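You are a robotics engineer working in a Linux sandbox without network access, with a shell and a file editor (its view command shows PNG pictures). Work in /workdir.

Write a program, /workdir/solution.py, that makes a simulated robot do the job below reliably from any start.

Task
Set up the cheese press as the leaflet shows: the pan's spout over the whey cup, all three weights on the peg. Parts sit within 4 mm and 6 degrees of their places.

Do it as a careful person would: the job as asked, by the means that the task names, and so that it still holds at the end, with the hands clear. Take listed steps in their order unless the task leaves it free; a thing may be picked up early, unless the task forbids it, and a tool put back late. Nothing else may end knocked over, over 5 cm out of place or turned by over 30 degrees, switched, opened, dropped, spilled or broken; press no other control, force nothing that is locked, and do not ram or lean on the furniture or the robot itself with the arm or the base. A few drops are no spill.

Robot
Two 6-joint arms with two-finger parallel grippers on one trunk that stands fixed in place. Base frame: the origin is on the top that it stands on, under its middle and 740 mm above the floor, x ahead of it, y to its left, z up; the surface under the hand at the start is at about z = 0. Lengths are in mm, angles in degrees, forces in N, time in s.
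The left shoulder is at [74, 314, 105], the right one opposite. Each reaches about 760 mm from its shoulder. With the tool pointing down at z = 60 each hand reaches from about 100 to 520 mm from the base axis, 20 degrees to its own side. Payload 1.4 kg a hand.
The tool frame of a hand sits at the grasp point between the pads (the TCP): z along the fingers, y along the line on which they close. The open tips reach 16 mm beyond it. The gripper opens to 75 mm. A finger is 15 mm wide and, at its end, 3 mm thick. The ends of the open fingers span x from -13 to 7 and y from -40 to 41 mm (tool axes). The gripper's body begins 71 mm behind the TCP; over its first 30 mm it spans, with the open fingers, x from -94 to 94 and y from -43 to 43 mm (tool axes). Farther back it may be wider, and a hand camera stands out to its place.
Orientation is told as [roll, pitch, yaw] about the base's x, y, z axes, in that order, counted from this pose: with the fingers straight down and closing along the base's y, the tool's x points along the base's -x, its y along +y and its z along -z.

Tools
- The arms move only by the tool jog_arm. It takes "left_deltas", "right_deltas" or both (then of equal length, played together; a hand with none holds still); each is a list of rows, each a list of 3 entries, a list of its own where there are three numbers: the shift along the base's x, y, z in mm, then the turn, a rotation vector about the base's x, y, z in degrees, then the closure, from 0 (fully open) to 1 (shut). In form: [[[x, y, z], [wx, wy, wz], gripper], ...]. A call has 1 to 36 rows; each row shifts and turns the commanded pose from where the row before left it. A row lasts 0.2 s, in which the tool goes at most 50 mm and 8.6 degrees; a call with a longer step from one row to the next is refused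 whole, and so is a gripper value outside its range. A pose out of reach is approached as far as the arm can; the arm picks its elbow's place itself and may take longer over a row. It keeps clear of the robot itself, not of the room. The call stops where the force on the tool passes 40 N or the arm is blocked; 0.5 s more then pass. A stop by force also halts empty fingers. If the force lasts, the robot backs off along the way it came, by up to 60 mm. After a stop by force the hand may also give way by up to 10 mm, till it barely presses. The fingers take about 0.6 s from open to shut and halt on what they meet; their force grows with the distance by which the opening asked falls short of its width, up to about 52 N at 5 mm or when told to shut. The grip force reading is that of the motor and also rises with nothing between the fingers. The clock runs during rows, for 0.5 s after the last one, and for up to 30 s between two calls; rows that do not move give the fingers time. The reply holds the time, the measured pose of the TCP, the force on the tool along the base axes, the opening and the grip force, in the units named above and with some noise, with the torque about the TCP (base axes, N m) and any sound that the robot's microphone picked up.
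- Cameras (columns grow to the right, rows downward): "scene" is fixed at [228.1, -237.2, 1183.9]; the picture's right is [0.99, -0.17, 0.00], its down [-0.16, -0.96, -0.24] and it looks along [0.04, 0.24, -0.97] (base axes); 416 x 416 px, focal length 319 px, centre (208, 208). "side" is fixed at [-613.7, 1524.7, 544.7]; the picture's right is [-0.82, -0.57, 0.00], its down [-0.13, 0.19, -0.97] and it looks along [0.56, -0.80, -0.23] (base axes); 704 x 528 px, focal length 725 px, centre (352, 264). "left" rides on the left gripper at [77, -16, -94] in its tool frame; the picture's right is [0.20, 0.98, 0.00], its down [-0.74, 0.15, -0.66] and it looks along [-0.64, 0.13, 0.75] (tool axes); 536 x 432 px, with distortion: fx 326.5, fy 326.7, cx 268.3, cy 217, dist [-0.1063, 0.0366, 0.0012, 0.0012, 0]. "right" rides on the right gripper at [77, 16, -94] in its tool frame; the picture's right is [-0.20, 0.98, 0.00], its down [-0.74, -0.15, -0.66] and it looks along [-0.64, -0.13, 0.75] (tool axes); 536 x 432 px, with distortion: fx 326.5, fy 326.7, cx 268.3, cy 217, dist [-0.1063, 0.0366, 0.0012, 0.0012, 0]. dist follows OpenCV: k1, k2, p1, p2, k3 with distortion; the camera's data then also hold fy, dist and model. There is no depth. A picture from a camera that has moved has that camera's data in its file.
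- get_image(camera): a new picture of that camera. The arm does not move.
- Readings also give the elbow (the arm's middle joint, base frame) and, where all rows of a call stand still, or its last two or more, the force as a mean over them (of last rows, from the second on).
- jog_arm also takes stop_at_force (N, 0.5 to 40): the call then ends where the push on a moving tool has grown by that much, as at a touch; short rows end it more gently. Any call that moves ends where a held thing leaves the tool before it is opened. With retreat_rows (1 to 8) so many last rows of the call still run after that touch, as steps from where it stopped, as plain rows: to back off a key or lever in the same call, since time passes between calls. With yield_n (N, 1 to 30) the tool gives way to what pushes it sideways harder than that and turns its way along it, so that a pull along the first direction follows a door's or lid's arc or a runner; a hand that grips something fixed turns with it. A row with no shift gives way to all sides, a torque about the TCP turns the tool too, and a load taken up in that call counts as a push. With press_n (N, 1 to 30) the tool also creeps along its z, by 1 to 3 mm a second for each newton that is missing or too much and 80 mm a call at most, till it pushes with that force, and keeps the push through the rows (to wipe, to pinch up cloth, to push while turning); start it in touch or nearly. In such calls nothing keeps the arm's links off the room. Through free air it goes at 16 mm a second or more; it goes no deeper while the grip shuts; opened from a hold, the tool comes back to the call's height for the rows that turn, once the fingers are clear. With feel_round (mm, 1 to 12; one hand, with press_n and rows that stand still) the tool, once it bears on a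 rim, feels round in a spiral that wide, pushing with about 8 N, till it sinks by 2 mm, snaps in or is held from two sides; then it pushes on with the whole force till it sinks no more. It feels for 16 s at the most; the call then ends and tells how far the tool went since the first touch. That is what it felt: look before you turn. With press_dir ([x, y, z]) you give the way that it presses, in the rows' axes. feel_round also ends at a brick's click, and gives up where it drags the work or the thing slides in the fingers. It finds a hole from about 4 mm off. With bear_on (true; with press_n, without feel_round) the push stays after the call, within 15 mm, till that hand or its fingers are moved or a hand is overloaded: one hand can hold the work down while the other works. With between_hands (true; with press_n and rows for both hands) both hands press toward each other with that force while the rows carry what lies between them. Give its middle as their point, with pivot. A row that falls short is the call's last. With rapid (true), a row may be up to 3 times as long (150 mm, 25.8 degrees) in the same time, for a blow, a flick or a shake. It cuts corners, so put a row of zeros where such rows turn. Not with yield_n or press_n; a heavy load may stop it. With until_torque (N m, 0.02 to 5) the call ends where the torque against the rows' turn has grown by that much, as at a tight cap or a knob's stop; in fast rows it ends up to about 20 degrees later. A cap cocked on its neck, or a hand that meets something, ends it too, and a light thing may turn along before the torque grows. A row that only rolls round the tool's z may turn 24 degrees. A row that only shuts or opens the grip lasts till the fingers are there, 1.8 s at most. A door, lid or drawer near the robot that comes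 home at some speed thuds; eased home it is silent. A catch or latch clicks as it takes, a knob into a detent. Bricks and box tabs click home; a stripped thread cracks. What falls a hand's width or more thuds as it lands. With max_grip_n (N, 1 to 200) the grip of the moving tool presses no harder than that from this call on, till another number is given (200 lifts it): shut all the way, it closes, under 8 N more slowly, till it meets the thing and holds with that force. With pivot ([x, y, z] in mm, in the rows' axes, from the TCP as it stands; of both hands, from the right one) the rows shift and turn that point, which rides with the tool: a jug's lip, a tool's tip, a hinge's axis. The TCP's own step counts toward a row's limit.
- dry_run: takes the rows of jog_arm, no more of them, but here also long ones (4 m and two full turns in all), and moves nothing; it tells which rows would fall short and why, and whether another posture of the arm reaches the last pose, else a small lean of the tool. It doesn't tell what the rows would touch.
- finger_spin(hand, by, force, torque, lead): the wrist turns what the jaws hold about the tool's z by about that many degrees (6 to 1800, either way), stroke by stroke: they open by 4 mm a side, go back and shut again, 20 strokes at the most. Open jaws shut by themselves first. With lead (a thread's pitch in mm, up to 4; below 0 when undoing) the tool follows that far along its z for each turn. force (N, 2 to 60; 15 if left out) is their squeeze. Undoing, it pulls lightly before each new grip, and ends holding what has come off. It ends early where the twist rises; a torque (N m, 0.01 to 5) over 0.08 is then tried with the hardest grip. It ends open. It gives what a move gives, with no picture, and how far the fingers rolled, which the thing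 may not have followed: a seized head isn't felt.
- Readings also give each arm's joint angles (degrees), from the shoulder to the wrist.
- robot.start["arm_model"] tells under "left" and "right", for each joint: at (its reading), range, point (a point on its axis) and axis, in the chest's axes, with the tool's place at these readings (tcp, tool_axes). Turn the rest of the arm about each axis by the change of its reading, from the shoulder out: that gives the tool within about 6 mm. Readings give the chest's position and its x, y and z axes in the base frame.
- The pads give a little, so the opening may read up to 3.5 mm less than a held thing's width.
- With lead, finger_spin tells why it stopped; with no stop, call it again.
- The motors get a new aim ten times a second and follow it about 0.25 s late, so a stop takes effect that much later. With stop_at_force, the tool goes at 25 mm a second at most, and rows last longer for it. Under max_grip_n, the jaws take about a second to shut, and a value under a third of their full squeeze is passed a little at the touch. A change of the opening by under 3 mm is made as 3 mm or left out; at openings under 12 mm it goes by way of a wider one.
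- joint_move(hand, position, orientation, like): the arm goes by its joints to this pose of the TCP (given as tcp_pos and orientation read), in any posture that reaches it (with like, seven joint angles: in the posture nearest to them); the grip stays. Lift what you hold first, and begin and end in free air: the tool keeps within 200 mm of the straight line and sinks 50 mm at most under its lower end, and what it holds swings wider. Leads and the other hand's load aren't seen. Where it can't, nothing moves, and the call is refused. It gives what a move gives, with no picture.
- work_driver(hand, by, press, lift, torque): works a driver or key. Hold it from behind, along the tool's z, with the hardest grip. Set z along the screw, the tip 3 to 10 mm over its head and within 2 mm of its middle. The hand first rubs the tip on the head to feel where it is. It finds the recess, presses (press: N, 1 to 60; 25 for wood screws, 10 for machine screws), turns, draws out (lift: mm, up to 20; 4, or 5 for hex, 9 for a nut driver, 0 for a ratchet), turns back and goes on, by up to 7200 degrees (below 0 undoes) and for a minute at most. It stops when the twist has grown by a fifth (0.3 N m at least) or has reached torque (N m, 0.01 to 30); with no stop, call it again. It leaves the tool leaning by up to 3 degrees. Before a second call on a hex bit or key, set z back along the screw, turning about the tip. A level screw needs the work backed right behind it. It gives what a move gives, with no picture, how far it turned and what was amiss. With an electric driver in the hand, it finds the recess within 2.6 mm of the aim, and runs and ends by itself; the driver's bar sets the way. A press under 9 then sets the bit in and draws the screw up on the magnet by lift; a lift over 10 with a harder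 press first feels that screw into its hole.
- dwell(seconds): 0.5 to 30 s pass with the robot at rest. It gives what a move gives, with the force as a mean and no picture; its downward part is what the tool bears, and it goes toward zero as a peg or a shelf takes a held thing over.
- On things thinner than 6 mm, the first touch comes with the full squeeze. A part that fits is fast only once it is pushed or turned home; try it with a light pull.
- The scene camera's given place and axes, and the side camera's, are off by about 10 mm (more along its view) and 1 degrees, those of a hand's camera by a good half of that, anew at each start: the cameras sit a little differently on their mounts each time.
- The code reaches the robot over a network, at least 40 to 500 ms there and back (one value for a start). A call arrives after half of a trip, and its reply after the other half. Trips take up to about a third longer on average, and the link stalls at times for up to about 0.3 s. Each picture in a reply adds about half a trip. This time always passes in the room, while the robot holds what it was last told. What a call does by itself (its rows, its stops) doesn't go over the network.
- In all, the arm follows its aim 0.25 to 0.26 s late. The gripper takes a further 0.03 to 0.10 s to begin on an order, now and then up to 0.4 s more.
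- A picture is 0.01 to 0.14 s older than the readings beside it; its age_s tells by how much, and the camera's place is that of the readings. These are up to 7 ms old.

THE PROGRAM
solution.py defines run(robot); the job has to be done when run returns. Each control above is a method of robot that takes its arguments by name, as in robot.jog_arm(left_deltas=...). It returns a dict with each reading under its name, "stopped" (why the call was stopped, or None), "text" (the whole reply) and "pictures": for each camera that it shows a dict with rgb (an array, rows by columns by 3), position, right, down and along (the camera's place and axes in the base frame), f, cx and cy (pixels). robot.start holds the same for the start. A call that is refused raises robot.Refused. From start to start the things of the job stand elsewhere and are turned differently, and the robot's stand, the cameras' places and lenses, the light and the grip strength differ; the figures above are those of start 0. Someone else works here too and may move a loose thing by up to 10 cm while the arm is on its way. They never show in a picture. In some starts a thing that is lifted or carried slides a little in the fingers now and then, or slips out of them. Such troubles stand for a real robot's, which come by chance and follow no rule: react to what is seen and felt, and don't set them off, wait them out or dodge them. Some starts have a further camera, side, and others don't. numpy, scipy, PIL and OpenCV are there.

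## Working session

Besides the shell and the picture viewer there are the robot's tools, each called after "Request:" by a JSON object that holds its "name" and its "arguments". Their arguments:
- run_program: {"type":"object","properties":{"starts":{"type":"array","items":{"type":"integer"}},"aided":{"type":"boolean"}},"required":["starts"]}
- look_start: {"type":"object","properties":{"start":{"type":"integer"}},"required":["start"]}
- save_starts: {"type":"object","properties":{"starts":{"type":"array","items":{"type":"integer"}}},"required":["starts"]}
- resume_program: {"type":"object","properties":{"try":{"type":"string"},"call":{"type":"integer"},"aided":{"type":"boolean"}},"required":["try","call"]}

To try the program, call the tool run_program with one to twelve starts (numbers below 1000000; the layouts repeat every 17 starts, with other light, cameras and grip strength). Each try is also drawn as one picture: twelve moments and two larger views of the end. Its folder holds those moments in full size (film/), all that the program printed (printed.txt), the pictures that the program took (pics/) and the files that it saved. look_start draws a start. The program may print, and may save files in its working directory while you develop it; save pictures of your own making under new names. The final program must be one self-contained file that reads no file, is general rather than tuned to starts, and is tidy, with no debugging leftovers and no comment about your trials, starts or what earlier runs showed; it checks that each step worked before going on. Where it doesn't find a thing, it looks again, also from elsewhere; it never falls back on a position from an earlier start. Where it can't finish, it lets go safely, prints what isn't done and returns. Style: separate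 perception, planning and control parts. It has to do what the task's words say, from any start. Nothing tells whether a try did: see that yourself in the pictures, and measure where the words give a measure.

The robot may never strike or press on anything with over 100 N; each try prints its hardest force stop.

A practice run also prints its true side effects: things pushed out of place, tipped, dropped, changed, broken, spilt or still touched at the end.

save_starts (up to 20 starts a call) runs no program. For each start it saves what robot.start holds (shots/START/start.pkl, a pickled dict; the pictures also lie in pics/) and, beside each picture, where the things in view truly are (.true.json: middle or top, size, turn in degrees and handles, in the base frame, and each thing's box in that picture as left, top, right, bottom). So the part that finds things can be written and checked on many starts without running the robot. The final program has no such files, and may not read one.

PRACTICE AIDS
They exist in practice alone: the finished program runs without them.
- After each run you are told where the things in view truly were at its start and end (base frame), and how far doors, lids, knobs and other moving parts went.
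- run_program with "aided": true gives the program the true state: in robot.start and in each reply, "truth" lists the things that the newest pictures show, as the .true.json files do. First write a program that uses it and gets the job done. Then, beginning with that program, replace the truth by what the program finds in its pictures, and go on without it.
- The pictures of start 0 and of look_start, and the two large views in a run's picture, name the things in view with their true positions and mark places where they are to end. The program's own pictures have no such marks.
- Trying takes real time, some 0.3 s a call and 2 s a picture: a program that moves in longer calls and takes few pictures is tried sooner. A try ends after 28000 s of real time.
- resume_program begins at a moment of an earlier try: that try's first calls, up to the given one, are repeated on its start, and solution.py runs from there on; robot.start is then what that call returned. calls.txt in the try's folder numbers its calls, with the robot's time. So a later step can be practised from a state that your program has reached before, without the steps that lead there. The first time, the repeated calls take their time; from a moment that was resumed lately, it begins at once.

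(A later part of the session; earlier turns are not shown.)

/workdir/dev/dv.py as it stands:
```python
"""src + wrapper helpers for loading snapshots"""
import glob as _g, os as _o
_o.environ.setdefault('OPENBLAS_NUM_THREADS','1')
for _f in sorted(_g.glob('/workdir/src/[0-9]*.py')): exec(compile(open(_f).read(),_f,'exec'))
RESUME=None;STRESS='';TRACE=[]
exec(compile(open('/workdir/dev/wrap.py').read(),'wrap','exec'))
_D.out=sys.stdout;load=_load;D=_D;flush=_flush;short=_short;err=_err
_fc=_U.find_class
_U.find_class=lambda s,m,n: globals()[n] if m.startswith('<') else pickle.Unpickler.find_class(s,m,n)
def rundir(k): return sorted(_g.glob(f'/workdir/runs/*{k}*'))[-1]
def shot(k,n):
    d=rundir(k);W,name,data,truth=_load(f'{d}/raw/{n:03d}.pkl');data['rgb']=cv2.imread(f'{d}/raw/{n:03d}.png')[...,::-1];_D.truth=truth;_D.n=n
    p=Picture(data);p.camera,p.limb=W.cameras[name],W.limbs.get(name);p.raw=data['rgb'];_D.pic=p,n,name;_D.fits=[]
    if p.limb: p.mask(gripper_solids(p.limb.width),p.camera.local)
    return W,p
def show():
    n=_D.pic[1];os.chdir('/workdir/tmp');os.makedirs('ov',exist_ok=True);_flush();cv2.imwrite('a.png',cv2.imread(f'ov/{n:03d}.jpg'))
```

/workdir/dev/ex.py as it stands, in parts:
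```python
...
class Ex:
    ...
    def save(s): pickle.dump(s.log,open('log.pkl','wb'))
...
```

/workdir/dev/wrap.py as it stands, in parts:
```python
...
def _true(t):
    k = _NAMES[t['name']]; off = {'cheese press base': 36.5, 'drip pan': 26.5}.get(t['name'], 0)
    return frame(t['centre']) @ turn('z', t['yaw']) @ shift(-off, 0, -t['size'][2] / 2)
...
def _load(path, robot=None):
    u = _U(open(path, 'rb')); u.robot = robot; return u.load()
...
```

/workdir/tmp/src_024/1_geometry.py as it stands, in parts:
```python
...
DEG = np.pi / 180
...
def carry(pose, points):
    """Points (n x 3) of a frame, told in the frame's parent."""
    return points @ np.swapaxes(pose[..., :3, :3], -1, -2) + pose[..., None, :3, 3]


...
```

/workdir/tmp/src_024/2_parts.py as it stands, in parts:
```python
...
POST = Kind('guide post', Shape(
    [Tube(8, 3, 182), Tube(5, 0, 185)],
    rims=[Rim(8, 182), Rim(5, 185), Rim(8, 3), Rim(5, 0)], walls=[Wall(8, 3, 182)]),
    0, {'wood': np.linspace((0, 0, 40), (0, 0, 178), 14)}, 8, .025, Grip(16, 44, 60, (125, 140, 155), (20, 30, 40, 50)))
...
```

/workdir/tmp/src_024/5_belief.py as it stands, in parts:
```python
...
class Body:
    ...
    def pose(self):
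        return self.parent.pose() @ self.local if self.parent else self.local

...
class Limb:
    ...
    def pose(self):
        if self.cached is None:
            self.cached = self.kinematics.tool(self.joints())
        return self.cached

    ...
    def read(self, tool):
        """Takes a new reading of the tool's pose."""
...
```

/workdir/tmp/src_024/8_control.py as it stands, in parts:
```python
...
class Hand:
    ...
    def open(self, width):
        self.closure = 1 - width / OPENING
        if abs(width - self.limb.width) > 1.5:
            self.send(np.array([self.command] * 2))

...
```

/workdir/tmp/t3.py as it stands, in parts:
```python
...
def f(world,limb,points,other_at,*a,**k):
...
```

```bash
cd /workdir && cat src/4_*.py
```

```text
# ======================================================================================
# Perception: fitting an outline to one picture
# ======================================================================================

WAYS = 8
EDGE_CONTRAST = 5.
EDGE_NOISE = .7
SWELL = .3
SLACKS = (1, 2, 4, 8)
Fit = namedtuple('Fit', 'pose information quality points')


class Picture:
    """One picture, with its lens and maps of its edges."""

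    def __init__(self, data):
        self.image = cv2.GaussianBlur(np.asarray(data['rgb'], np.float32), (0, 0), .7)
        self.size = np.array(self.image.shape[1::-1])
        self.focal = np.array([data['f'], data.get('fy', data['f'])], float)
        self.centre = np.array([data['cx'], data['cy']], float)
        self.lens = np.array(data.get('dist', np.zeros(5)), float)
        axes = np.array([data['right'], data['down'], data['along']]).T
        self.told_pose = frame(data['position'], Rotation.from_matrix(axes).as_matrix())
        self.free = np.ones(self.image.shape[:2], np.float32)
        self.maps = {}

    def project(self, points):
        """The pixels of points that are told from the camera."""
        depth = np.maximum(points[..., 2], 1)
        x, y = points[..., 0] / depth, points[..., 1] / depth
        square = np.minimum(x * x + y * y, 2)
        k1, k2, p1, p2, k3 = self.lens
        radial = 1 + square * (k1 + square * (k2 + square * k3))
        return np.stack([x * radial + 2 * p1 * x * y + p2 * (square + 2 * x * x),
                         y * radial + 2 * p2 * x * y + p1 * (square + 2 * y * y)], -1) * self.focal + self.centre

    def normals(self, points, directions):
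        """The pixels of edge points and the unit normals of their edges."""
        pixels = self.project(points)
        along = self.project(points + .1 * directions) - pixels
        return pixels, along[..., ::-1] * (1, -1) / (norm(along, axis=-1, keepdims=True) + 1e-12)

    def holds(self, pixels, border=3):
        """Which pixels lie inside the picture."""
        return ((pixels > border) & (pixels < self.size - 1 - border)).all(-1)

    def mask(self, solids, eye):
        """Blanks what the solids hide; eye is the camera's pose in their frame."""
        pixels = mesh(range(2, self.size[1], 4), range(2, self.size[0], 4))[:, ::-1]
        matrix = np.array([[self.focal[0], 0, self.centre[0]], [0, self.focal[1], self.centre[1]], [0, 0, 1]])
        rays = cv2.undistortPoints(pixels[:, None].copy(), matrix, self.lens)[:, 0]
        far = carry(eye, np.c_[rays, np.ones(len(rays))] * 400)
        covered = np.any([solid.blocks(eye[:3, 3], far, 1.5) for solid in solids], axis=0)
        coarse = 1 - covered.reshape(len(range(2, self.size[1], 4)), -1).astype(np.float32)
        self.free, self.maps = cv2.resize(coarse, tuple(self.size)), {}

    def edge_maps(self, slack):
        """For each way of a normal, how much edge lies within the slack, less what is usual there."""
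        if not self.maps:
            dx, dy = (cv2.Scharr(self.image, cv2.CV_32F, *order) / 32 for order in ((1, 0), (0, 1)))
            a, b, c = (dx * dx).mean(2), (dx * dy).mean(2), (dy * dy).mean(2)
            power = (a + c) / 2 + np.hypot((a - c) / 2, b)
            way = np.arctan2(2 * b, a - c) / 2
            x, y = np.meshgrid(*(np.arange(n, dtype=np.float32) for n in self.size))
            beside = [cv2.remap(power, x + s * np.cos(way), y + s * np.sin(way), cv2.INTER_LINEAR) for s in (-1, 1)]
            strength = (power >= np.maximum(*beside)) * power / (power + EDGE_CONTRAST ** 2) * self.free
            self.maps[0] = [strength * np.cos(way - np.float32(i * np.pi / WAYS)) ** 16 for i in range(WAYS)]
        if slack not in self.maps:
            disc = cv2.getStructuringElement(cv2.MORPH_ELLIPSE, (max(3, slack + 1),) * 2)
            near = [cv2.GaussianBlur(cv2.dilate(m, disc), (0, 0), .3 + .45 * slack) for m in self.maps[0]]
            self.maps[slack] = np.array([m - cv2.blur(m, (12 + 5 * slack | 1,) * 2) for m in near])
        return self.maps[slack]

    def edge_score(self, pixels, normals, slack):
        """How well each set of edge points lies on edges of the picture."""
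        way = np.rint(np.arctan2(normals[..., 1], normals[..., 0]) * WAYS / np.pi).astype(int) % WAYS
        x, y = np.moveaxis(np.clip(np.rint(pixels), 0, self.size - 1).astype(int), -1, 0)
        return (self.edge_maps(slack)[way, y, x] * self.holds(pixels, 0)).mean(-1)

    def nearest_edges(self, pixels, normals, reach):
        """The distance to the edge along each normal, and how clear that edge is (0 to 1)."""
        steps = np.arange(-reach - 1, reach + 1.1, .5)
        at = pixels[:, None] + steps[:, None] * normals[:, None]
        along = normals[:, None, ::-1] * (1, -1)
        left, middle, right = (cv2.remap(self.image, (at + aside * along).astype(np.float32), None, cv2.INTER_CUBIC,
                                         borderMode=cv2.BORDER_REPLICATE) for aside in (-1, 0, 1))
        profile = (left + middle + right) / 3
        slope = np.sqrt(((profile[:, 2:] - profile[:, :-2]) ** 2).mean(2))
        square = np.maximum(slope ** 2 - ((left - right)[:, 1:-1] ** 2).mean(2), 0)[:, 1:-1]
        before, here, after, steps = slope[:, :-2], slope[:, 1:-1], slope[:, 2:], steps[2:-2]
        merit = ((here >= before) & (here > after)) * square ** .25 * np.exp(-(steps / reach) ** 2)
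        best = np.arange(len(pixels)), merit.argmax(1)
        before, here, after = before[best], here[best], after[best]
        offset = steps[best[1]] + .25 * (before - after) / np.minimum(before - 2 * here + after, -1e-6)
        clear = (merit[best] > 0) * square[best] / (here ** 2 + (.7 * EDGE_CONTRAST) ** 2)
        return np.where(clear > 0, offset, 0), clear


def hidden(eye, points, blockers):
    """Which points the blockers (pose, solids, growth) hide from the eye."""
    out = np.zeros(len(points), bool)
    ends = points + (eye - points) / norm(eye - points, axis=1, keepdims=True)
    for pose, solids, grow in blockers:
        back = inverse(pose)
        local_eye, local = carry(back, eye[None])[0], carry(back, ends)
        for solid in solids:
            out |= solid.blocks(local_eye, local, grow)
    return out


class Tracker:
    """Fits one shape to one picture. All poses, also the blockers', are told from the camera."""

    def __init__(self, picture, shape, blockers=()):
        self.picture, self.shape, self.blockers = picture, shape, list(blockers)

    def visible(self, pose):
        """The visible edge points and their directions, in the shape's frame."""
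        pixel = max(norm(carry(pose, self.shape.middle[None])), 100) / self.picture.focal[0]
        step = np.clip(self.shape.reach / 10, 2 * pixel, 4 * pixel)
        points, directions = self.shape.outline(inverse(pose)[:3, 3], step)
        seen = carry(pose, points)
        keep = self.picture.holds(self.picture.project(seen)) & (seen[:, 2] > 20)
        keep[keep] = ~hidden(np.zeros(3), seen[keep], [(pose, self.shape.solids, -.3)] + self.blockers)
        return points[keep], directions[keep]

    def linearise(self, pose, points, directions):
        """Pixels, normals, and how far each point moves along its normal for a twist of the shape."""
        pixels, normals = self.picture.normals(carry(pose, points), directions @ pose[:3, :3].T)
        moved = self.picture.project(carry(pose @ from_twist(.01 * np.eye(6)), points))
        return pixels, normals, ((moved - pixels) * normals).sum(-1).T / .01

    def search(self, pose, doubt, random):
        """The pose within the doubt (a covariance) at which most edges match, coarse to fine."""
        points, directions = self.visible(pose)
        if len(points) < 10:
            return pose
        some = np.unique(np.linspace(0, len(points) - 1, 160).astype(int))
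        points, directions = points[some], directions[some]
        _, normals, rates = self.linearise(pose, points, directions)
        root = np.linalg.cholesky(doubt + 1e-8 * np.eye(6))
        _, scatter, turned = np.linalg.svd(rates @ root / np.sqrt(len(points)), full_matrices=False)
        if scatter[0] < .6:
            return pose
        basis = root @ turned.T
        start = next((s for s in SLACKS if np.prod(np.maximum(2 * scatter / s, 1)) < 250), SLACKS[-1])
        best, width = np.zeros((1, 6)), np.where(scatter > start / 3, 1.4, 0)
        for slack in [start] + [s for s in SLACKS[::-1] if s <= start] + [1]:
            count = 1500 if len(best) == 1 else 500
            tries = np.r_[best, best[np.arange(count) % len(best)] + width * random.normal(size=(count, 6))]
            pixels = self.picture.project(carry(pose @ from_twist(tries @ basis.T), points))
            score = self.picture.edge_score(pixels, normals, slack) - .003 * (tries ** 2).sum(1)
            best = tries[np.argsort(-score)[:4 + 3 * slack]]
            width = np.minimum(.45 * slack / (scatter + 1e-9), .6)
        return pose @ from_twist(basis @ best[0])

    def refine(self, pose, expected, doubt):
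        """Robust least squares on the nearest edges, held to the expected pose by its doubt.

        A seventh unknown lets the whole outline swell or shrink, as blur and shading make it do.
        """
        prior, swell = np.linalg.inv(block_diag(doubt + 1e-8 * np.eye(6), SWELL ** 2)), 0
        for round_, reach in enumerate((3, 2.5, 2, 1.5, 1.5)):
            if round_ in (0, 2):
                points, directions = self.visible(pose)
                if len(points) < 10:
                    return Fit(expected, np.zeros((6, 6)), 0, len(points))
            pixels, normals, rates = self.linearise(pose, points, directions)
            outward = np.sign(((pixels - pixels.mean(0)) * normals).sum(1, keepdims=True))
            offset, clear = self.picture.nearest_edges(pixels + swell * outward * normals, normals, reach)
            rates, weight = np.c_[rates, outward], clear / (1 + (offset / (.45 * reach)) ** 2) ** 2 / EDGE_NOISE ** 2
            data = rates.T @ (rates * weight[:, None])
            pull = rates.T @ (weight * offset) - prior @ np.r_[to_twist(inverse(expected) @ pose), swell]
            step = np.linalg.solve(data + prior, pull)
            pose, swell = pose @ from_twist(step[:6]), swell + step[6]
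        information = data[:6, :6] - np.outer(data[6, :6], data[6, :6]) / (data + prior)[6, 6]
        return Fit(pose, information, np.mean(clear / (1 + (offset / .9) ** 4)), len(points))

    def fit(self, expected, doubt, random):
        """The best of a few searches; the wider the doubt, the more of them."""
        count = 1 + 2 * (np.trace(doubt[:3, :3]) > 15 ** 2)
        fits = [self.refine(self.search(expected, doubt, random), expected, doubt) for _ in range(count)]
        return max(fits, key=lambda fit: fit.quality * np.sqrt(fit.points))
```

```bash
cd /workdir && for k in 017 018 019 021 022 023 024; do for d in runs/${k}_start*; do echo "$d $(ls $d/raw 2>/dev/null | wc -l) $(grep '^final' $d/out.txt | tr ' ' '\n' | grep -E '^(pla|wei)' | tr '\n' ' ')"; done; done
```

```text
runs/017_start102 344 
runs/017_start103 336 
runs/017_start104 210 
runs/017_start105 142 
runs/017_start106 228 
runs/017_start107 312 
runs/017_start108 152 
runs/017_start109 358 
runs/017_start110 382 
runs/017_start111 128 
runs/017_start112 44 
runs/017_start113 174 
runs/018_start114 424 pla1.1z168y0 wei0.9z234 wei0.1z208 wei0.1z182 
runs/018_start115 358 pla1.0z168y0 wei1.3z234 wei0.2z208 wei0.2z182 
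runs/018_start116 424 pla1.2z168y0 wei1.1z208 wei1.1z234 wei0.7z182 
runs/018_start117 382 pla0.9z168y1 wei0.6z234 wei0.9z208 wei0.5z182 
runs/018_start118 402 pla1.9z168y0 wei2.6z234 wei2.6z208 wei1.7z182 
runs/018_start119 376 pla1.1z168y1 wei174.5z4t10 wei1.1z208 wei0.2z182 
runs/018_start121 372 pla0.7z168y0 wei1.6z234 wei0.6z208 wei0.8z182 
runs/018_start122 470 pla1.2z168y0 wei0.7z234 wei2.1z208 wei2.1z182 
runs/018_start123 418 pla0.4z168y1 wei0.4z234 wei0.4z208 wei0.7z182 
runs/018_start124 406 pla1.4z168y0 wei261.8z7t16 wei199.7z8 wei207.5z8 
runs/018_start125 420 pla0.2z168y0 wei1.6z234 wei1.1z208 wei1.6z182 
runs/018_start129 392 pla1.2z168y-3 wei0.5z234 wei0.6z208 wei1.6z182 
runs/019_start204 410 pla1.3z168y0 wei168.6z5t13 wei2.1z208 wei0.2z182 
runs/019_start205 424 pla1.9z168y-3 wei0.5z234 wei0.5z208 wei2.5z182 
runs/019_start206 386 pla1.6z168y0 wei1.6z234 wei1.7z208 wei1.7z182 
runs/019_start207 402 pla1.7z168y0 wei1.3z234 wei1.7z208 wei0.7z182 
runs/019_start208 222 pla346.3z8y-73 wei201.5z8 wei200.8z8 wei211.1z8 
runs/019_start209 312 pla377.4z8y-71 wei261.8z7t16 wei199.7z8 wei206.9z8 
runs/019_start210 382 pla1.1z168y0 wei1.1z234 wei2.1z208 wei1.4z182 
runs/019_start211 176 pla331.7z8y74 wei225.7z8 wei148.4z8 wei193.4z8 
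runs/019_start212 494 pla454.9z8y-17 wei321.3z8 wei301.6z8 wei328.0z8 
runs/019_start213 160 pla373.3z8y80 wei213.7z8 wei214.6z8 wei251.6z8 
runs/019_start214 386 pla1.1z168y0 wei2.0z234 wei2.0z208 wei1.1z182 
runs/019_start215 154 pla399.9z8y-72 wei266.4z8 wei237.4z8 wei247.0z8 
runs/021_start216 44 pla348.0z8y21 wei249.7z7t17 wei196.0z8 wei234.3z8 
runs/021_start217 398 pla1.0z168y1 wei0.2z234 wei1.0z208 wei0.8z182 
runs/021_start218 388 pla0.7z168y0 wei0.3z208 wei1.9z234 wei1.2z182 
runs/021_start219 386 pla1.0z168y0 wei0.9z234 wei1.9z208 wei0.9z182 
runs/021_start220 358 pla1.2z168y0 wei0.7z234 wei1.1z208 wei0.7z182 
runs/021_start221 424 pla1.6z168y0 wei0.2z234 wei1.1z208 wei1.1z182 
runs/021_start222 388 pla0.5z168y0 wei1.6z234 wei0.6z208 wei1.3z182 
runs/021_start223 394 pla0.7z168y0 wei1.5z234 wei0.7z208 wei0.7z182 
runs/021_start224 434 pla2.0z168y0 wei0.7z234 wei1.2z208 wei2.1z182 
runs/021_start225 386 pla0.4z168y-1 wei1.2z234 wei1.3z208 wei0.7z182 
runs/021_start226 440 pla0.1z168y0 wei0.1z234 wei1.3z208 wei0.9z182 
runs/021_start227 388 pla0.2z168y0 wei1.5z234 wei1.1z208 wei1.1z182 
runs/022_start228 380 pla1.8z168y0 wei1.2z208 wei0.4z234 wei1.2z182 
runs/022_start229 438 pla0.5z168y-1 wei1.0z234 wei1.0z208 wei1.8z182 
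runs/022_start230 430 pla1.4z168y0 wei0.9z234 wei0.6z208 wei1.4z182 
runs/022_start231 416 pla0.5z168y1 wei2.4z234 wei1.8z208 wei0.5z182 
runs/022_start232 402 pla1.4z168y-1 wei2.2z234 wei2.8z208 wei2.3z182 
runs/022_start233 402 pla1.5z168y0 wei2.9z234 wei1.5z208 wei1.1z182 
runs/022_start234 380 pla1.6z168y1 wei1.2z234 wei1.2z208 wei1.2z182 
runs/022_start235 406 pla1.9z168y0 wei3.3z208 wei3.3z234 wei3.3z182 
runs/023_start236 266 pla363.5z8y13 wei213.7z8 wei197.1z8 wei247.1z8 
runs/023_start237 388 pla1.7z168y0 wei0.7z234 wei1.7z208 wei1.2z182 
runs/023_start238 606 pla319.2z8y78 wei141.6z5t12 wei154.5z8 wei284.2z8 
runs/023_start239 370 pla0.5z168y0 wei0.5z234 wei1.3z208 wei1.5z182 
runs/023_start240 380 pla0.8z168y0 wei1.7z234 wei1.7z208 wei2.6z182 
runs/023_start241 410 pla2.0z168y0 wei0.7z234 wei1.7z208 wei2.0z182 
runs/024_start242 420 pla0.7z168y0 wei1.3z234 wei0.4z208 wei1.6z182 
runs/024_start243 428 pla2.7z168y0 wei2.1z234 wei1.3z208 wei3.5z182 
runs/024_start244 426 pla1.1z168y0 wei1.6z234 wei1.4z208 wei1.4z182 
runs/024_start245 402 pla1.7z168y1 wei2.1z208 wei0.7z234 wei0.7z182 
runs/024_start246 398 pla2.2z168y0 wei3.2z234 wei2.6z208 wei3.2z182 
runs/024_start247 504 pla4.9z168y3 wei469.2z8 wei6.2z208 wei6.3z182 
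```

```bash
cd /workdir && d=runs/022_start230; awk '/^fit pla/,0' $d/out.txt | cut -c1-230 | grep -v ' mv ' | head -90
```

```text
fit pla #623 t845
pick pla #623 t845
  #624 open l (50,) -> w49.7 f0.0
  #627 see l: pla82/316d4[-2,-1,0|1/0]
  #630 see l: pla78/374d1[-2,-1,1|1/0]
  #633 shut l (60,) -> w15.3 f52.2
  #638 see l: pla87/371d2[-2,-2,2|1/0]
  move left goal [330.6 192.  168. ] value 2.30 lean 40 grasp [ 0.  0. 70.] held [-0.4 -0.6 68.6]
place pla #638 t867
rest right #638 t867
line_up pla #642 t879
  doubt 3.73 z1.85
watch right #642 t879
  #644 open r (75,) -> w74.5 f0.0
  #645 see l: pla77/371d0[-1,-2,0|0/0]
  #646 see r: bas46/299d1[-3,-2,0|0/0] pla77/285d1[-1,-1,1|0/0] pan62/170d0[-2,-1,1|1/0] mou53/82d0[-2,-1,0|0/0] cup55/117d0[-3,-1,0|0/0] pos68/42d0[-2,-1,0|0/0] pos57/45d0[-2,-1,1|1/0] pos61/36d0[-3,-2,-0|0/0]
  #651 see l: pla79/371d0[-1,-1,1|0/0]
  #652 see r: bas45/303d0[-3,-2,0|0/0] pla78/285d0[-1,-1,1|0/0] pan60/170d0[-2,-1,1|1/0] mou54/74d0[-2,-1,0|0/0] cup56/117d0[-3,-1,0|0/0] pos76/37d0[-2,-1,0|0/0] pos59/42d0[-2,-1,0|1/0] pos61/32d0[-3,-2,-0|0/0]
  doubt 2.73 z0.60
watch right #652 t889
  #652 open r (75,) -> w74.5 f0.0
  #653 see l: pla79/371d0[-1,-1,1|0/0]
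  #654 see r: bas45/299d0[-2,-2,-0|0/0] pla78/285d0[-1,-1,1|0/0] pan60/170d0[-2,-1,1|1/0] mou56/75d0[-2,-1,0|0/0] cup56/119d0[-3,-1,0|0/0] pos72/37d0[-2,-1,0|0/0] pos58/42d0[-2,-1,0|1/0] pos67/32d0[-3,-2,-0|0/0]
  doubt 2.76 z0.59
watch right #654 t889
  #654 open r (75,) -> w74.5 f0.0
  #655 see l: pla79/370d0[-1,-1,1|0/0]
  #656 see r: bas44/300d0[-2,-2,-0|0/0] pla77/285d0[-1,-1,1|0/0] pan60/170d0[-2,-1,1|1/0] mou56/75d0[-2,-1,0|0/0] cup55/117d0[-3,-1,0|0/0] pos70/38d0[-2,-1,0|0/0] pos59/42d0[-2,-1,0|1/0] pos62/33d0[-3,-2,-0|0/0]
lower pla #660 t897
  #671 see l: pla76/303d0[-1,-1,1|0/1] pos49/33d1[-1,-1,-0|0/0] ~pos34/29d1[-3,-2,-0|0/0]
  #672 see r: bas41/288d1[-2,-2,-0|0/0] pla69/229d1[-1,-2,1|0/1] pan59/153d1[-1,-1,1|1/0] cup54/119d0[-2,-1,0|0/0] pos45/50d0[-2,-1,0|0/0] pos51/48d0[-2,-1,0|0/0] ~pos32/38d0[-2,-2,-0|0/0]
  lower misfit [1.2 1.  0.4]
release pla bas #672 t908
  #675 open l (32,) -> w32.2 f0.0
  #678 see l: pla65/297d1[-0,-1,1|0/0]
  #679 see r: bas44/286d0[-2,-2,-0|0/0] pla67/269d0[0,-1,1|0/0] pan62/153d0[-1,-1,1|1/0] cup55/115d0[-2,-1,0|0/0] pos48/50d0[-2,-1,0|0/0]
  fit misfit [1.1 0.6 0.3]
fit wei #679 t916
pick wei #679 t916
  #680 open l (75,) -> w75.1 f0.0
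  #683 see l: wei74/136d3[-2,-2,1|1/0] wei80/165d1[-2,-3,-0|1/0]
  #686 see l: wei71/165d2[-2,-2,1|1/0] wei79/190d1[-3,-3,0|1/0]
  #691 shut l (60,) -> w55.4 f51.6
  #696 see l: wei74/68d1[-2,-2,1|1/0] wei77/222d1[-3,-2,-1|1/0]
  move left goal [331.9 191.4 182. ] value 1.59 lean 40 grasp [ 0.  0. 21.] held [ 0.9  0.5 21.5]
place wei #696 t939
line_up wei #698 t946
  doubt 2.14 z1.86
watch right #698 t946
  #700 open r (75,) -> w74.5 f0.0
  #701 see l: pla75/218d1[0,-1,1|0/0] wei72/220d0[-2,-0,1|0/1]
  #702 see r: pla62/198d1[0,-1,1|0/0] wei72/57d1[-1,-1,1|1/1]
  #707 see l: pla78/214d0[0,-1,1|0/0] wei72/220d0[-0,-1,0|0/0]
  #708 see r: pla63/189d0[0,-1,1|0/0] wei73/56d0[-1,-1,0|1/0]
  doubt 0.58 z0.46
lower wei #710 t957
  #725 see l: pla78/240d1[-0,-1,1|0/0] wei63/198d1[-3,-1,0|0/0]
  #726 see r: pla59/113d0[-0,-1,1|0/0]
  lower misfit [0.9 2.1 0.3]
release wei bas #726 t975
  #729 open l (70,) -> w70.4 f0.0
  #732 see l: pla71/300d1[-1,-1,1|0/0] wei75/159d2[-4,-0,1|0/0]
  #733 see r: pla61/124d1[-1,-1,1|0/0] wei82/70d2[-2,-1,1|0/0]
  fit misfit [0.8 0.7 0.3]
fit wei #733 t982
pick wei #733 t982
  #734 open l (75,) -> w75.1 f0.1
  #737 see l: wei67/120d2[-1,-2,1|1/0] wei82/162d1[-3,-3,1|1/0]
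  #740 see l: wei65/134d1[-2,-2,1|1/0] wei79/189d1[-3,-3,1|0/0]
  #749 shut l (60,) -> w55.4 f52.3
  #754 see l: wei80/220d1[-3,-2,1|0/0]
  move left goal [332.  191.4 208. ] value 1.95 lean 40 grasp [ 0.  0. 21.] held [ 0.3  0.3 19.7]
place wei #754 t1008
line_up wei #756 t1014
  doubt 2.08 z1.86
watch right #756 t1014
  #758 open r (75,) -> w74.5 f0.1
  #759 see l: pla77/224d1[-1,-1,1|0/0] wei72/220d0[-2,-1,1|1/1]
  #760 see r: bas44/137d1[-2,-2,0|0/0] pla61/244d1[-1,-1,1|0/0] pan64/92d0[-1,-1,1|1/0] wei68/49d2[-1,-1,1|1/1] wei70/106d1[-2,-1,0|0/0]
  #763 see l: pla75/226d1[-1,-1,1|0/0] wei75/219d0[-2,-0,0|1/0] wei67/58d1[-2,-1,0|0/0]
  #764 see r: bas43/137d0[-2,-1,-0|0/0] pla65/236d0[-1,-1,1|0/0] pan65/92d0[-1,-0,1|1/0] wei71/47d1[-1,-0,0|1/0] wei70/106d0[-2,-1,0|1/0]
  doubt 0.57 z0.47
lower wei #766 t1024
  #781 see l: pla76/250d1[-1,-2,1|0/0] wei61/192d0[-2,-1,1|1/1] wei62/115d1[-2,-1,0|1/0]
  #782 see r: ~bas37/146d0[-2,-1,-0|0/0] pla60/177d1[-1,-1,1|0/0] pan64/93d0[-1,0,1|1/0] wei53/37d0[-2,-1,1|0/1] wei66/59d0[-2,-1,0|1/0]
  #785 see l: pla77/248d1[-1,-1,1|0/0] wei62/193d1[-1,-1,1|1/1] wei60/116d1[-2,-1,0|1/0]
  #786 see r: ~bas39/146d0[-2,-0,-0|0/0] pla59/176d1[-2,-1,1|0/0] pan66/94d0[-2,1,1|1/0] wei57/36d0[-1,-1,1|1/1] wei66/61d0[-2,-0,0|1/0]
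  lower misfit [0.7 1.8 0.8]
release wei bas #786 t1044
  #789 open l (70,) -> w69.5 f0.1
```

```bash
cd /workdir && cat > dev/stackbias.py <<'E'
exec(open('/workdir/dev/dv.py').read())
import re
_log=lambda *a:None
rows=[]
for k in sys.argv[1:]:
  for d in sorted(_g.glob(f'/workdir/runs/{k}_start*')):
    log=open(d+'/out.txt').read()
    marks=[int(n) for n in re.findall(r'^fit wei +#(\d+)',log,re.M)]
    if len(marks)<3 or d.endswith('247'): continue
    ns=sorted(int(f.split('/')[-1][:-4]) for f in _g.glob(d+'/raw/*.pkl'))
    m=marks[0]
    n=min(x for x in ns if x>m);W,_,_,tr=_load(f'{d}/raw/{n:03d}.pkl')
    tb=tp=None
    for x in [x for x in ns if x<=m][::-1]:
        tr=_load(f'{d}/raw/{x:03d}.pkl')[3] or []
        tb=tb or next((t for t in tr if t['name']=='cheese press base'),None)
        tp=tp or next((t for t in tr if t['name']=='pressing plate'),None)
        if tb and tp: break
    if not(tb and tp): continue
    b,pl=W.things[:2]
    true=(_true(tp)-_true(tb))[:3,3];bel=(pl.pose()-b.pose())[:3,3]
    posts=np.mean([(carry(t.pose(),np.array([(0,0,155.)]))[0]-b.pose()[:3,3]) for t in W.things if t.kind is POST],0)
    feet=np.mean([(t.pose()[:3,3]-b.pose()[:3,3]) for t in W.things if t.kind is POST],0)
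    up=pl.pose()[:2,2]/DEG
    rows.append(np.r_[true[:2],bel-true,up,posts[:2],feet[:2]]);np.set_printoptions(precision=1);print(d[-3:],'true',true[:2],'err',bel-true,'up',up,'posts',posts,'feet',feet)
R=np.array(rows);np.set_printoptions(precision=2);np.save('/workdir/tmp/stack.npy',R)
print(R.mean(0));print(R.std(0));print(np.corrcoef(R.T))
E
python3 dev/stackbias.py 018 019 021 022 023 024
```

```text
114 true [ 0.9 -1.1] err [-0.5  0.3  1.8] up [ 0.1 -0.1] posts [  0.4  -0.2 175.7] feet [ 0.4 -0.1 20.7]
115 true [-1.   1.2] err [ 0.8 -0.2  1.1] up [0.2 0.1] posts [  0.8  -0.1 175.6] feet [ 0.7 -0.  20.6]
116 true [1.1 0.7] err [0.7 0.3 0.7] up [ 0.1 -0.1] posts [  0.1   0.  175.3] feet [ 0.  -0.1 20.3]
117 true [0.8 0.4] err [ 1.2 -0.4  1.3] up [0.4 0.1] posts [  1.2   0.2 175.4] feet [ 0.6 -0.1 20.4]
118 true [-1.3  0. ] err [0.5 0.2 1.3] up [0.3 0.1] posts [  1.4   0.  175.6] feet [ 0.7 -0.2 20.6]
119 true [1.1 0.9] err [ 0.1 -1.3  1.3] up [ 0.1 -0.1] posts [  0.1  -0.8 175.6] feet [ 0.  -0.4 20.6]
121 true [-0.4  0.5] err [ 1.1 -0.6  1.1] up [ 0.2 -0. ] posts [  0.8  -0.2 175.5] feet [-0.  -0.1 20.5]
122 true [-0.1 -1.7] err [0.8 0.4 1.3] up [0.3 0. ] posts [  1.1   0.1 175.6] feet [ 0.6  0.1 20.6]
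123 true [-1.2  1.6] err [ 0.5 -0.   0.8] up [0.3 0.1] posts [  0.6   0.5 175.3] feet [-0.1  0.5 20.3]
125 true [-0.1 -0.1] err [0.2 0.3 1.7] up [0.3 0.1] posts [  1.4  -0.3 175.9] feet [ 0.8 -0.2 20.9]
129 true [ 2.1 -0.4] err [0.8 0.3 1.6] up [0.2 0.3] posts [  0.7  -0.6 175.8] feet [-0.2 -0.4 20.8]
204 true [-0.9 -0.1] err [-0.6  0.3  1.5] up [ 0.1 -0.1] posts [  0.3  -0.2 175.6] feet [ 0.1 -0.2 20.6]
205 true [-0.4 -1.2] err [ 0.9 -0.   1.3] up [ 0.3 -0. ] posts [  0.7  -0.5 175.3] feet [ 0.1 -0.5 20.3]
206 true [-1.4  1.5] err [ 1.3 -0.8  1.3] up [0.2 0.1] posts [  0.1  -0.5 176.2] feet [-0.3 -0.1 21.2]
207 true [-0.1 -1.7] err [0.7 0.8 1.1] up [ 0.3 -0.1] posts [  0.3  -0.1 175.4] feet [-0.2 -0.2 20.4]
210 true [-1.1 -0.1] err [1.7 1.4 0.8] up [0.4 0.3] posts [  1.2   0.5 175.7] feet [ 0.4  0.1 20.7]
214 true [ 0.1 -0.4] err [0.8 0.3 0.9] up [0.1 0.1] posts [  0.6  -0.1 175.4] feet [ 0.2 -0.3 20.4]
217 true [-1.   1.2] err [ 0.8 -0.2  1.2] up [0.4 0. ] posts [  0.9  -0.2 175.4] feet [ 0.5 -0.2 20.4]
218 true [0.1 0.7] err [ 0.3 -1.6  1.3] up [ 0.2 -0. ] posts [  0.6  -0.6 175.5] feet [-0.1 -0.5 20.5]
219 true [ 0.8 -1.6] err [-0.4 -0.1  1.6] up [0.1 0.1] posts [  0.4   0.4 175.5] feet [-0.3  0.2 20.5]
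220 true [1.7 1. ] err [-0.   0.4  0.9] up [ 0.4 -0. ] posts [  1.3  -0.1 175.8] feet [ 0.1 -0.1 20.8]
221 true [ 1.1 -1.1] err [-0.  -0.2  1.2] up [ 0.1 -0.1] posts [  0.3  -0.5 175.3] feet [ 0.1 -0.2 20.3]
222 true [-1.4 -0.2] err [1.7 0.5 0.9] up [ 0.2 -0. ] posts [  0.5  -0.3 175.5] feet [-0.1 -0.2 20.5]
223 true [-0.4  1.5] err [ 0.5 -0.7  1.7] up [0.2 0.2] posts [  0.6   0.  175.8] feet [-0.1  0.  20.8]
224 true [-1.1 -0.7] err [ 0.9 -0.7  1.3] up [0.2 0.1] posts [  0.3  -0.2 175.3] feet [ 0.1 -0.4 20.3]
225 true [-0.2 -0.4] err [0.4 0.1 0.6] up [0.3 0.1] posts [  1.4   0.2 175.8] feet [ 0.2  0.1 20.8]
226 true [-1.1  0.1] err [0.  0.8 1.3] up [0.2 0.1] posts [  0.6  -0.1 175.6] feet [ 0.   0.1 20.6]
227 true [-1.1  0.9] err [0.7 1.3 1.3] up [0.4 0.3] posts [  1.    0.5 175.5] feet [ 0.   0.3 20.5]
228 true [-1.3  1.2] err [ 0.4 -0.8  1.7] up [ 0.3 -0. ] posts [  0.8  -0.  175.9] feet [ 0.3  0.  20.9]
229 true [0.1 0.5] err [1.  0.  1.3] up [ 0.5 -0. ] posts [  1.2   0.  175.7] feet [ 0.   0.2 20.7]
230 true [ 0.3 -1.5] err [1.2 1.  1.1] up [0.4 0. ] posts [  0.8  -0.  175.6] feet [ 0.1 -0.2 20.6]
231 true [-1.9  0.6] err [ 1.2 -0.1  0.8] up [ 0.2 -0. ] posts [ -0.5  -0.1 175.4] feet [-0.1 -0.2 20.4]
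232 true [-1.1  0.1] err [ 0.5 -0.8  1.1] up [0.2 0.1] posts [  0.2  -0.5 175.4] feet [-0.5 -0.4 20.4]
233 true [-1.1 -1.1] err [-0.2  0.2  2. ] up [0.  0.2] posts [  0.4   0.1 175.4] feet [ 0.1  0.2 20.4]
234 true [2.  1.2] err [0.2 0.1 1.2] up [ 0.3 -0. ] posts [  0.5   0.  175.6] feet [-0.1  0.2 20.6]
235 true [0.1 0.7] err [ 0.5 -0.6  0.9] up [ 0.2 -0. ] posts [  0.6   0.1 175.5] feet [-0.1  0.1 20.5]
237 true [0.7 1. ] err [ 0.5 -0.1  1.3] up [0.3 0.1] posts [  1.3  -0.1 175.7] feet [ 0.3  0.2 20.7]
239 true [-0.4  0.8] err [-0.3 -0.2  1.6] up [0.1 0.2] posts [ -0.1   0.3 175.5] feet [ 0.1  0.1 20.5]
240 true [0.6 0.5] err [ 0.4 -0.8  1.5] up [0.1 0.1] posts [  0.5  -0.2 175.5] feet [-0.4 -0.1 20.5]
241 true [-1.1 -0.7] err [1.  0.2 0.9] up [0.3 0.1] posts [  1.1   0.7 175.1] feet [ 0.1  0.3 20.1]
242 true [-0.2  0.6] err [1.7 0.2 0.4] up [0.5 0.2] posts [  1.6   0.4 176.4] feet [ 0.3  0.1 21.4]
243 true [-1.1  0.1] err [0.2 0.5 1.4] up [0.2 0.1] posts [  0.9  -0.1 175.7] feet [ 0.   0.  20.7]
244 true [-0.1 -1.1] err [0.2 0.8 1.6] up [0.3 0.2] posts [  0.4   0.8 175.6] feet [-0.1  0.5 20.6]
245 true [1.7 0.2] err [-0.3 -0.6  1.9] up [ 0.1 -0. ] posts [  0.5  -0.3 175.9] feet [ 0.1 -0.  20.9]
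246 true [1.1 0.5] err [ 0.3 -0.2  1.5] up [0.1 0. ] posts [  1.    0.4 175.5] feet [ 0.1  0.2 20.5]
[-0.14  0.11  0.54 -0.01  1.26  0.24  0.06  0.68 -0.04  0.1  -0.04]
[1.02 0.92 0.57 0.62 0.35 0.12 0.11 0.43 0.35 0.3  0.24]
[[ 1.   -0.08 -0.33 -0.1   0.18 -0.13 -0.23  0.07 -0.21 -0.09 -0.08]
 [-0.08  1.    0.1  -0.41 -0.13  0.1   0.06  0.03 -0.04 -0.03  0.16]
 [-0.33  0.1   1.    0.14 -0.59  0.53  0.23  0.25  0.1   0.07 -0.11]
 [-0.1  -0.41  0.14  1.   -0.2   0.4   0.33  0.28  0.5   0.22  0.35]
 [ 0.18 -0.13 -0.59 -0.2   1.   -0.41  0.01 -0.19 -0.22  0.01 -0.03]
 [-0.13  0.1   0.53  0.4  -0.41  1.    0.32  0.67  0.38  0.31  0.28]
 [-0.23  0.06  0.23  0.33  0.01  0.32  1.    0.32  0.56  0.07  0.42]
 [ 0.07  0.03  0.25  0.28 -0.19  0.67  0.32  1.    0.3   0.58  0.24]
 [-0.21 -0.04  0.1   0.5  -0.22  0.38  0.56  0.3   1.    0.14  0.85]
 [-0.09 -0.03  0.07  0.22  0.01  0.31  0.07  0.58  0.14  1.    0.04]
 [-0.08  0.16 -0.11  0.35 -0.03  0.28  0.42  0.24  0.85  0.04  1.  ]]
```

```bash
cd /workdir && for d in runs/02[1-4]_start*; do echo "${d##*start} $(awk '/^fit pla/,0' $d/out.txt | grep -E '^(fit |  lower misfit|  fit misfit|final)' | sed -E 's/^fit (...).*/|\1/; s/  lower misfit \[ *([0-9.]+).*/L\1/; s/  fit misfit \[ *([0-9.]+).*/F\1/; s/^final.*//' | tr '\n' ' ') >> $(grep '^final' $d/out.txt | tr ' ' '\n' | grep -E '^(pla|wei)' | sed -E 's/^pla([0-9.]+).*/000 \1/; s/^wei([0-9.]+)z([0-9]+).*/\2 \1/' | sort | cut -d' ' -f2 | tr '\n' ' ')"; done | grep wei
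```

```text
217 |pla L0.9 F1. |wei L0.6 F0.3 |wei L0.9 F1.6 |wei L1.5 F1.2   >> 1.0 0.8 1.0 0.2 
218 |pla L0.8 F0.8 |wei L0.9 F0.7 |wei L1.4 F1.2 |wei L1.1 F2.   >> 0.7 1.2 0.3 1.9 
219 |pla L1.4 F1.6 |wei L0.5 F0.6 |wei L0.7 F3. |wei L0.3 F0.2   >> 1.0 0.9 1.9 0.9 
220 |pla L1.3 F1.8 |wei L0.4 F0.4 |wei L1.1 F2. |wei L1.4 F0.8   >> 1.2 0.7 1.1 0.7 
221 |pla L1.5 F1.2 |wei L0.9 F0.8 |wei L0.9 F0.3 |wei L1. L0.1 F0.4   >> 1.6 1.1 1.1 0.2 
222 |pla L0.6 F0.4 |wei L1.7 F0.8 |wei L0.8 F0.7 |wei L0.5 F1.7   >> 0.5 1.3 0.6 1.6 
223 |pla L0.3 F1.1 |wei L1.3 F1. |wei L1.2 F0.8 |wei L0.5 F2.4   >> 0.7 0.7 0.7 1.5 
224 |pla L1.2 F1.5 |wei L0.3 F0.9 |wei L0.2 F0.7 |wei L0.6 F0.9   >> 2.0 2.1 1.2 0.7 
225 |pla L0.3 F0.2 |wei L1.1 F1.4 |wei L0.6 F2.1 |wei L0.5 F1.3   >> 0.4 0.7 1.3 1.2 
226 |pla L0.8 F1.6 |wei L1.3 F0.9 |wei L1.4 F1.1 |wei L1.2 L0.6 F0.4   >> 0.1 0.9 1.3 0.1 
227 |pla L1. F2.4 |wei L1.3 F0.7 |wei L0.2 F2.4 |wei L0.8 F1.3   >> 0.2 1.1 1.1 1.5 
228 |pla L0.3 F1.5 |wei L0.3 F0.5 |wei L0.4 F0.7 |wei L0.8 F0.8   >> 1.8 1.2 1.2 0.4 
229 |pla L0.6 F0.9 |wei L1.3 F1.4 |wei L0.8 F0.5 |wei L1. F0.9   >> 0.5 1.8 1.0 1.0 
230 |pla L1.2 F1.1 |wei L0.9 F0.8 |wei L0.7 F0.3 |wei L0.6 F0.3   >> 1.4 1.4 0.6 0.9 
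231 |pla L1.1 F0.9 |wei L0.9 F2.3 |wei L0.3 F0.1 |wei L0.6 F1.6   >> 0.5 0.5 1.8 2.4 
232 |pla L1.1 F1.2 |wei L1.3 F2. |wei L1.4 F2.8 |wei L0.6 F0.8   >> 1.4 2.3 2.8 2.2 
233 |pla L0.9 F1.7 |wei L0.3 F0.4 |wei L0.5 F1.4 |wei L1.5 L1.3 F2.3   >> 1.5 1.1 1.5 2.9 
234 |pla L1.6 F2.4 |wei L0.5 F0.8 |wei L0.6 F0.5 |wei L0.8 F0.8   >> 1.6 1.2 1.2 1.2 
235 |pla L0.1 F0.3 |wei L1.2 F1.4 |wei L1.5 F1. |wei L1.3 F1.3   >> 1.9 3.3 3.3 3.3 
237 |pla L0.9 F1.1 |wei L0.9 F0.3 |wei L0.8 F1. |wei L0.8 F0.8   >> 1.7 1.2 1.7 0.7 
239 |pla L0.7 F1. |wei L1.4 F2.2 |wei L0.8 F1.3 |wei L0.2 F0.7   >> 0.5 1.5 1.3 0.5 
240 |pla L0.5 F0.5 |wei L1.4 F1.1 |wei L0.4 F2.3 |wei L0.7 F1.   >> 0.8 2.6 1.7 1.7 
241 |pla L0.5 F0.8 |wei L1. F1.4 |wei L1. F1.5 |wei L1.1 F0.8   >> 2.0 2.0 1.7 0.7 
242 |pla L0.9 F1.5 |wei L1.2 F1.4 |wei L1.3 F1.8 |wei L0.9 F2.2   >> 0.7 1.6 0.4 1.3 
243 |pla L1.1 F1.3 |wei L0.4 F1.7 |wei L0.4 F0.6 |wei L0.9 L1. F1.5   >> 2.7 3.5 1.3 2.1 
244 |pla L0.7 F0.3 |wei L1.2 F0.5 |wei L1.3 F2.4 |wei L0.4 F0.9   >> 1.1 1.4 1.4 1.6 
245 |pla L1. F1.1 |wei L1.3 F1.3 |wei L0.9 F0.4 |wei L0.9 F1.2   >> 1.7 0.7 2.1 0.7 
246 |pla L1.2 F1.1 |wei L1. F0.6 |wei L0.4 F1.7 |wei L1.8 F0.7   >> 2.2 3.2 2.6 3.2 
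247 |pla L0.7 F0.8 |wei L1.5 F1.4 |wei L1.3 F0.4 |wei L2.2 L1.4 L3.9   >> 4.9 6.3 6.2 469.2 
```

```bash
cd /workdir && ls runs/025_start1002/ runs/025_start1002/pics | head -20; ls runs/025_start1002/pics | wc -l; tail -150 runs/025_start1002/calls.txt | cut -c1-90 | awk '{printf "%s; ", $0} END {print ""}' | cut -c1-5000
```

```text
runs/025_start1002/:
calls.txt
film
film.png
pics
printed.txt
solution.py

runs/025_start1002/pics:
000_left.json
000_left.png
000_right.json
000_right.png
000_scene.json
000_scene.png
000_side.json
000_side.png
007_scene.json
007_scene.png
008_left.json
400
616 699.9 s jog_arm; 617 700.0 s dry_run; 618 701.0 s jog_arm; 619 701.0 s dry_run; 620 702.0 s jog_arm; 621 702.0 s dry_run; 622 703.6 s jog_arm; 623 703.6 s dry_run; 624 705.2 s jog_arm; 625 705.2 s dry_run; 626 706.8 s jog_arm; 627 706.9 s dry_run; 628 709.2 s jog_arm; 629 709.3 s dry_run; 630 711.7 s jog_arm; 631 711.8 s dry_run; 632 714.1 s jog_arm; 633 714.2 s dry_run; 634 715.8 s jog_arm; 635 715.8 s dry_run; 636 717.4 s jog_arm; 637 717.4 s get_image; 638 718.1 s get_image; 639 718.6 s dry_run; 640 719.9 s jog_arm; 641 719.9 s dry_run; 642 720.9 s jog_arm; 643 720.9 s dry_run; 644 721.9 s jog_arm; 645 722.0 s dry_run; 646 722.9 s jog_arm; 647 723.0 s get_image; 648 723.5 s get_image; 649 724.0 s dry_run; 650 725.0 s jog_arm; 651 727.0 s jog_arm; 652 727.0 s dry_run; 653 729.0 s jog_arm; 654 729.1 s get_image; 655 729.5 s get_image; 656 731.7 s jog_arm; 657 732.2 s dry_run; 658 736.2 s jog_arm; 659 736.2 s get_image; 660 738.2 s dry_run; 661 739.9 s jog_arm; 662 740.0 s get_image; 663 740.5 s dry_run; 664 742.2 s jog_arm; 665 743.6 s jog_arm; 666 743.7 s dry_run; 667 745.6 s jog_arm; 668 745.7 s get_image; 669 746.7 s dry_run; 670 751.1 s jog_arm; 671 751.7 s dry_run; 672 753.3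 s jog_arm; 673 753.4 s get_image; 674 753.9 s get_image; 675 754.6 s dry_run; 676 755.7 s jog_arm; 677 755.8 s get_image; 678 756.4 s get_image; 679 757.0 s dry_run; 680 758.2 s jog_arm; 681 758.2 s dry_run; 682 759.8 s jog_arm; 683 759.9 s dry_run; 684 761.4 s jog_arm; 685 761.5 s dry_run; 686 763.1 s jog_arm; 687 763.1 s dry_run; 688 765.5 s jog_arm; 689 765.6 s dry_run; 690 767.9 s jog_arm; 691 768.0 s dry_run; 692 769.8 s jog_arm; 693 769.8 s dry_run; 694 771.4 s jog_arm; 695 771.4 s get_image; 696 772.1 s get_image; 697 772.8 s dry_run; 698 773.7 s jog_arm; 699 775.7 s jog_arm; 700 775.8 s dry_run; 701 777.8 s jog_arm; 702 777.8 s get_image; 703 778.3 s get_image; 704 779.4 s dry_run; 705 782.9 s jog_arm; 706 783.9 s jog_arm; 707 784.0 s get_image; 708 786.4 s dry_run; 709 790.0 s jog_arm; 710 790.0 s get_image; 711 791.9 s dry_run; 712 793.6 s jog_arm; 713 793.7 s get_image; 714 794.3 s dry_run; 715 796.1 s jog_arm; 716 797.5 s jog_arm; 717 797.5 s dry_run; 718 799.5 s jog_arm; 719 799.6 s get_image; 720 800.6 s dry_run; 721 805.4 s jog_arm; 722 805.9 s get_image; 723 806.6 s get_image; 724 807.3 s dry_run; 725 808.4 s jog_arm; 726 808.5 s get_image; 727 809.0 s get_image; 728 809.7 s dry_run; 729 810.8 s jog_arm; 730 810.9 s dry_run; 731 811.9 s jog_arm; 732 811.9 s dry_run; 733 813.0 s jog_arm; 734 813.0 s dry_run; 735 814.2 s jog_arm; 736 814.3 s dry_run; 737 815.8 s jog_arm; 738 815.9 s dry_run; 739 817.5 s jog_arm; 740 817.5 s dry_run; 741 819.1 s jog_arm; 742 819.2 s dry_run; 743 821.3 s jog_arm; 744 821.4 s dry_run; 745 823.0 s jog_arm; 746 823.0 s get_image; 747 823.8 s get_image; 748 824.4 s dry_run; 749 825.4 s jog_arm; 750 827.4 s jog_arm; 751 827.5 s dry_run; 752 829.4 s jog_arm; 753 829.5 s get_image; 754 830.2 s get_image; 755 831.4 s dry_run; 756 835.0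 s jog_arm; 757 836.1 s jog_arm; 758 836.2 s get_image; 759 837.6 s dry_run; 760 842.3 s jog_arm; 761 842.9 s dry_run; 762 846.9 s jog_arm; 763 846.9 s get_image; 764 848.2 s dry_run; 765 852.6 s jog_arm; 
```

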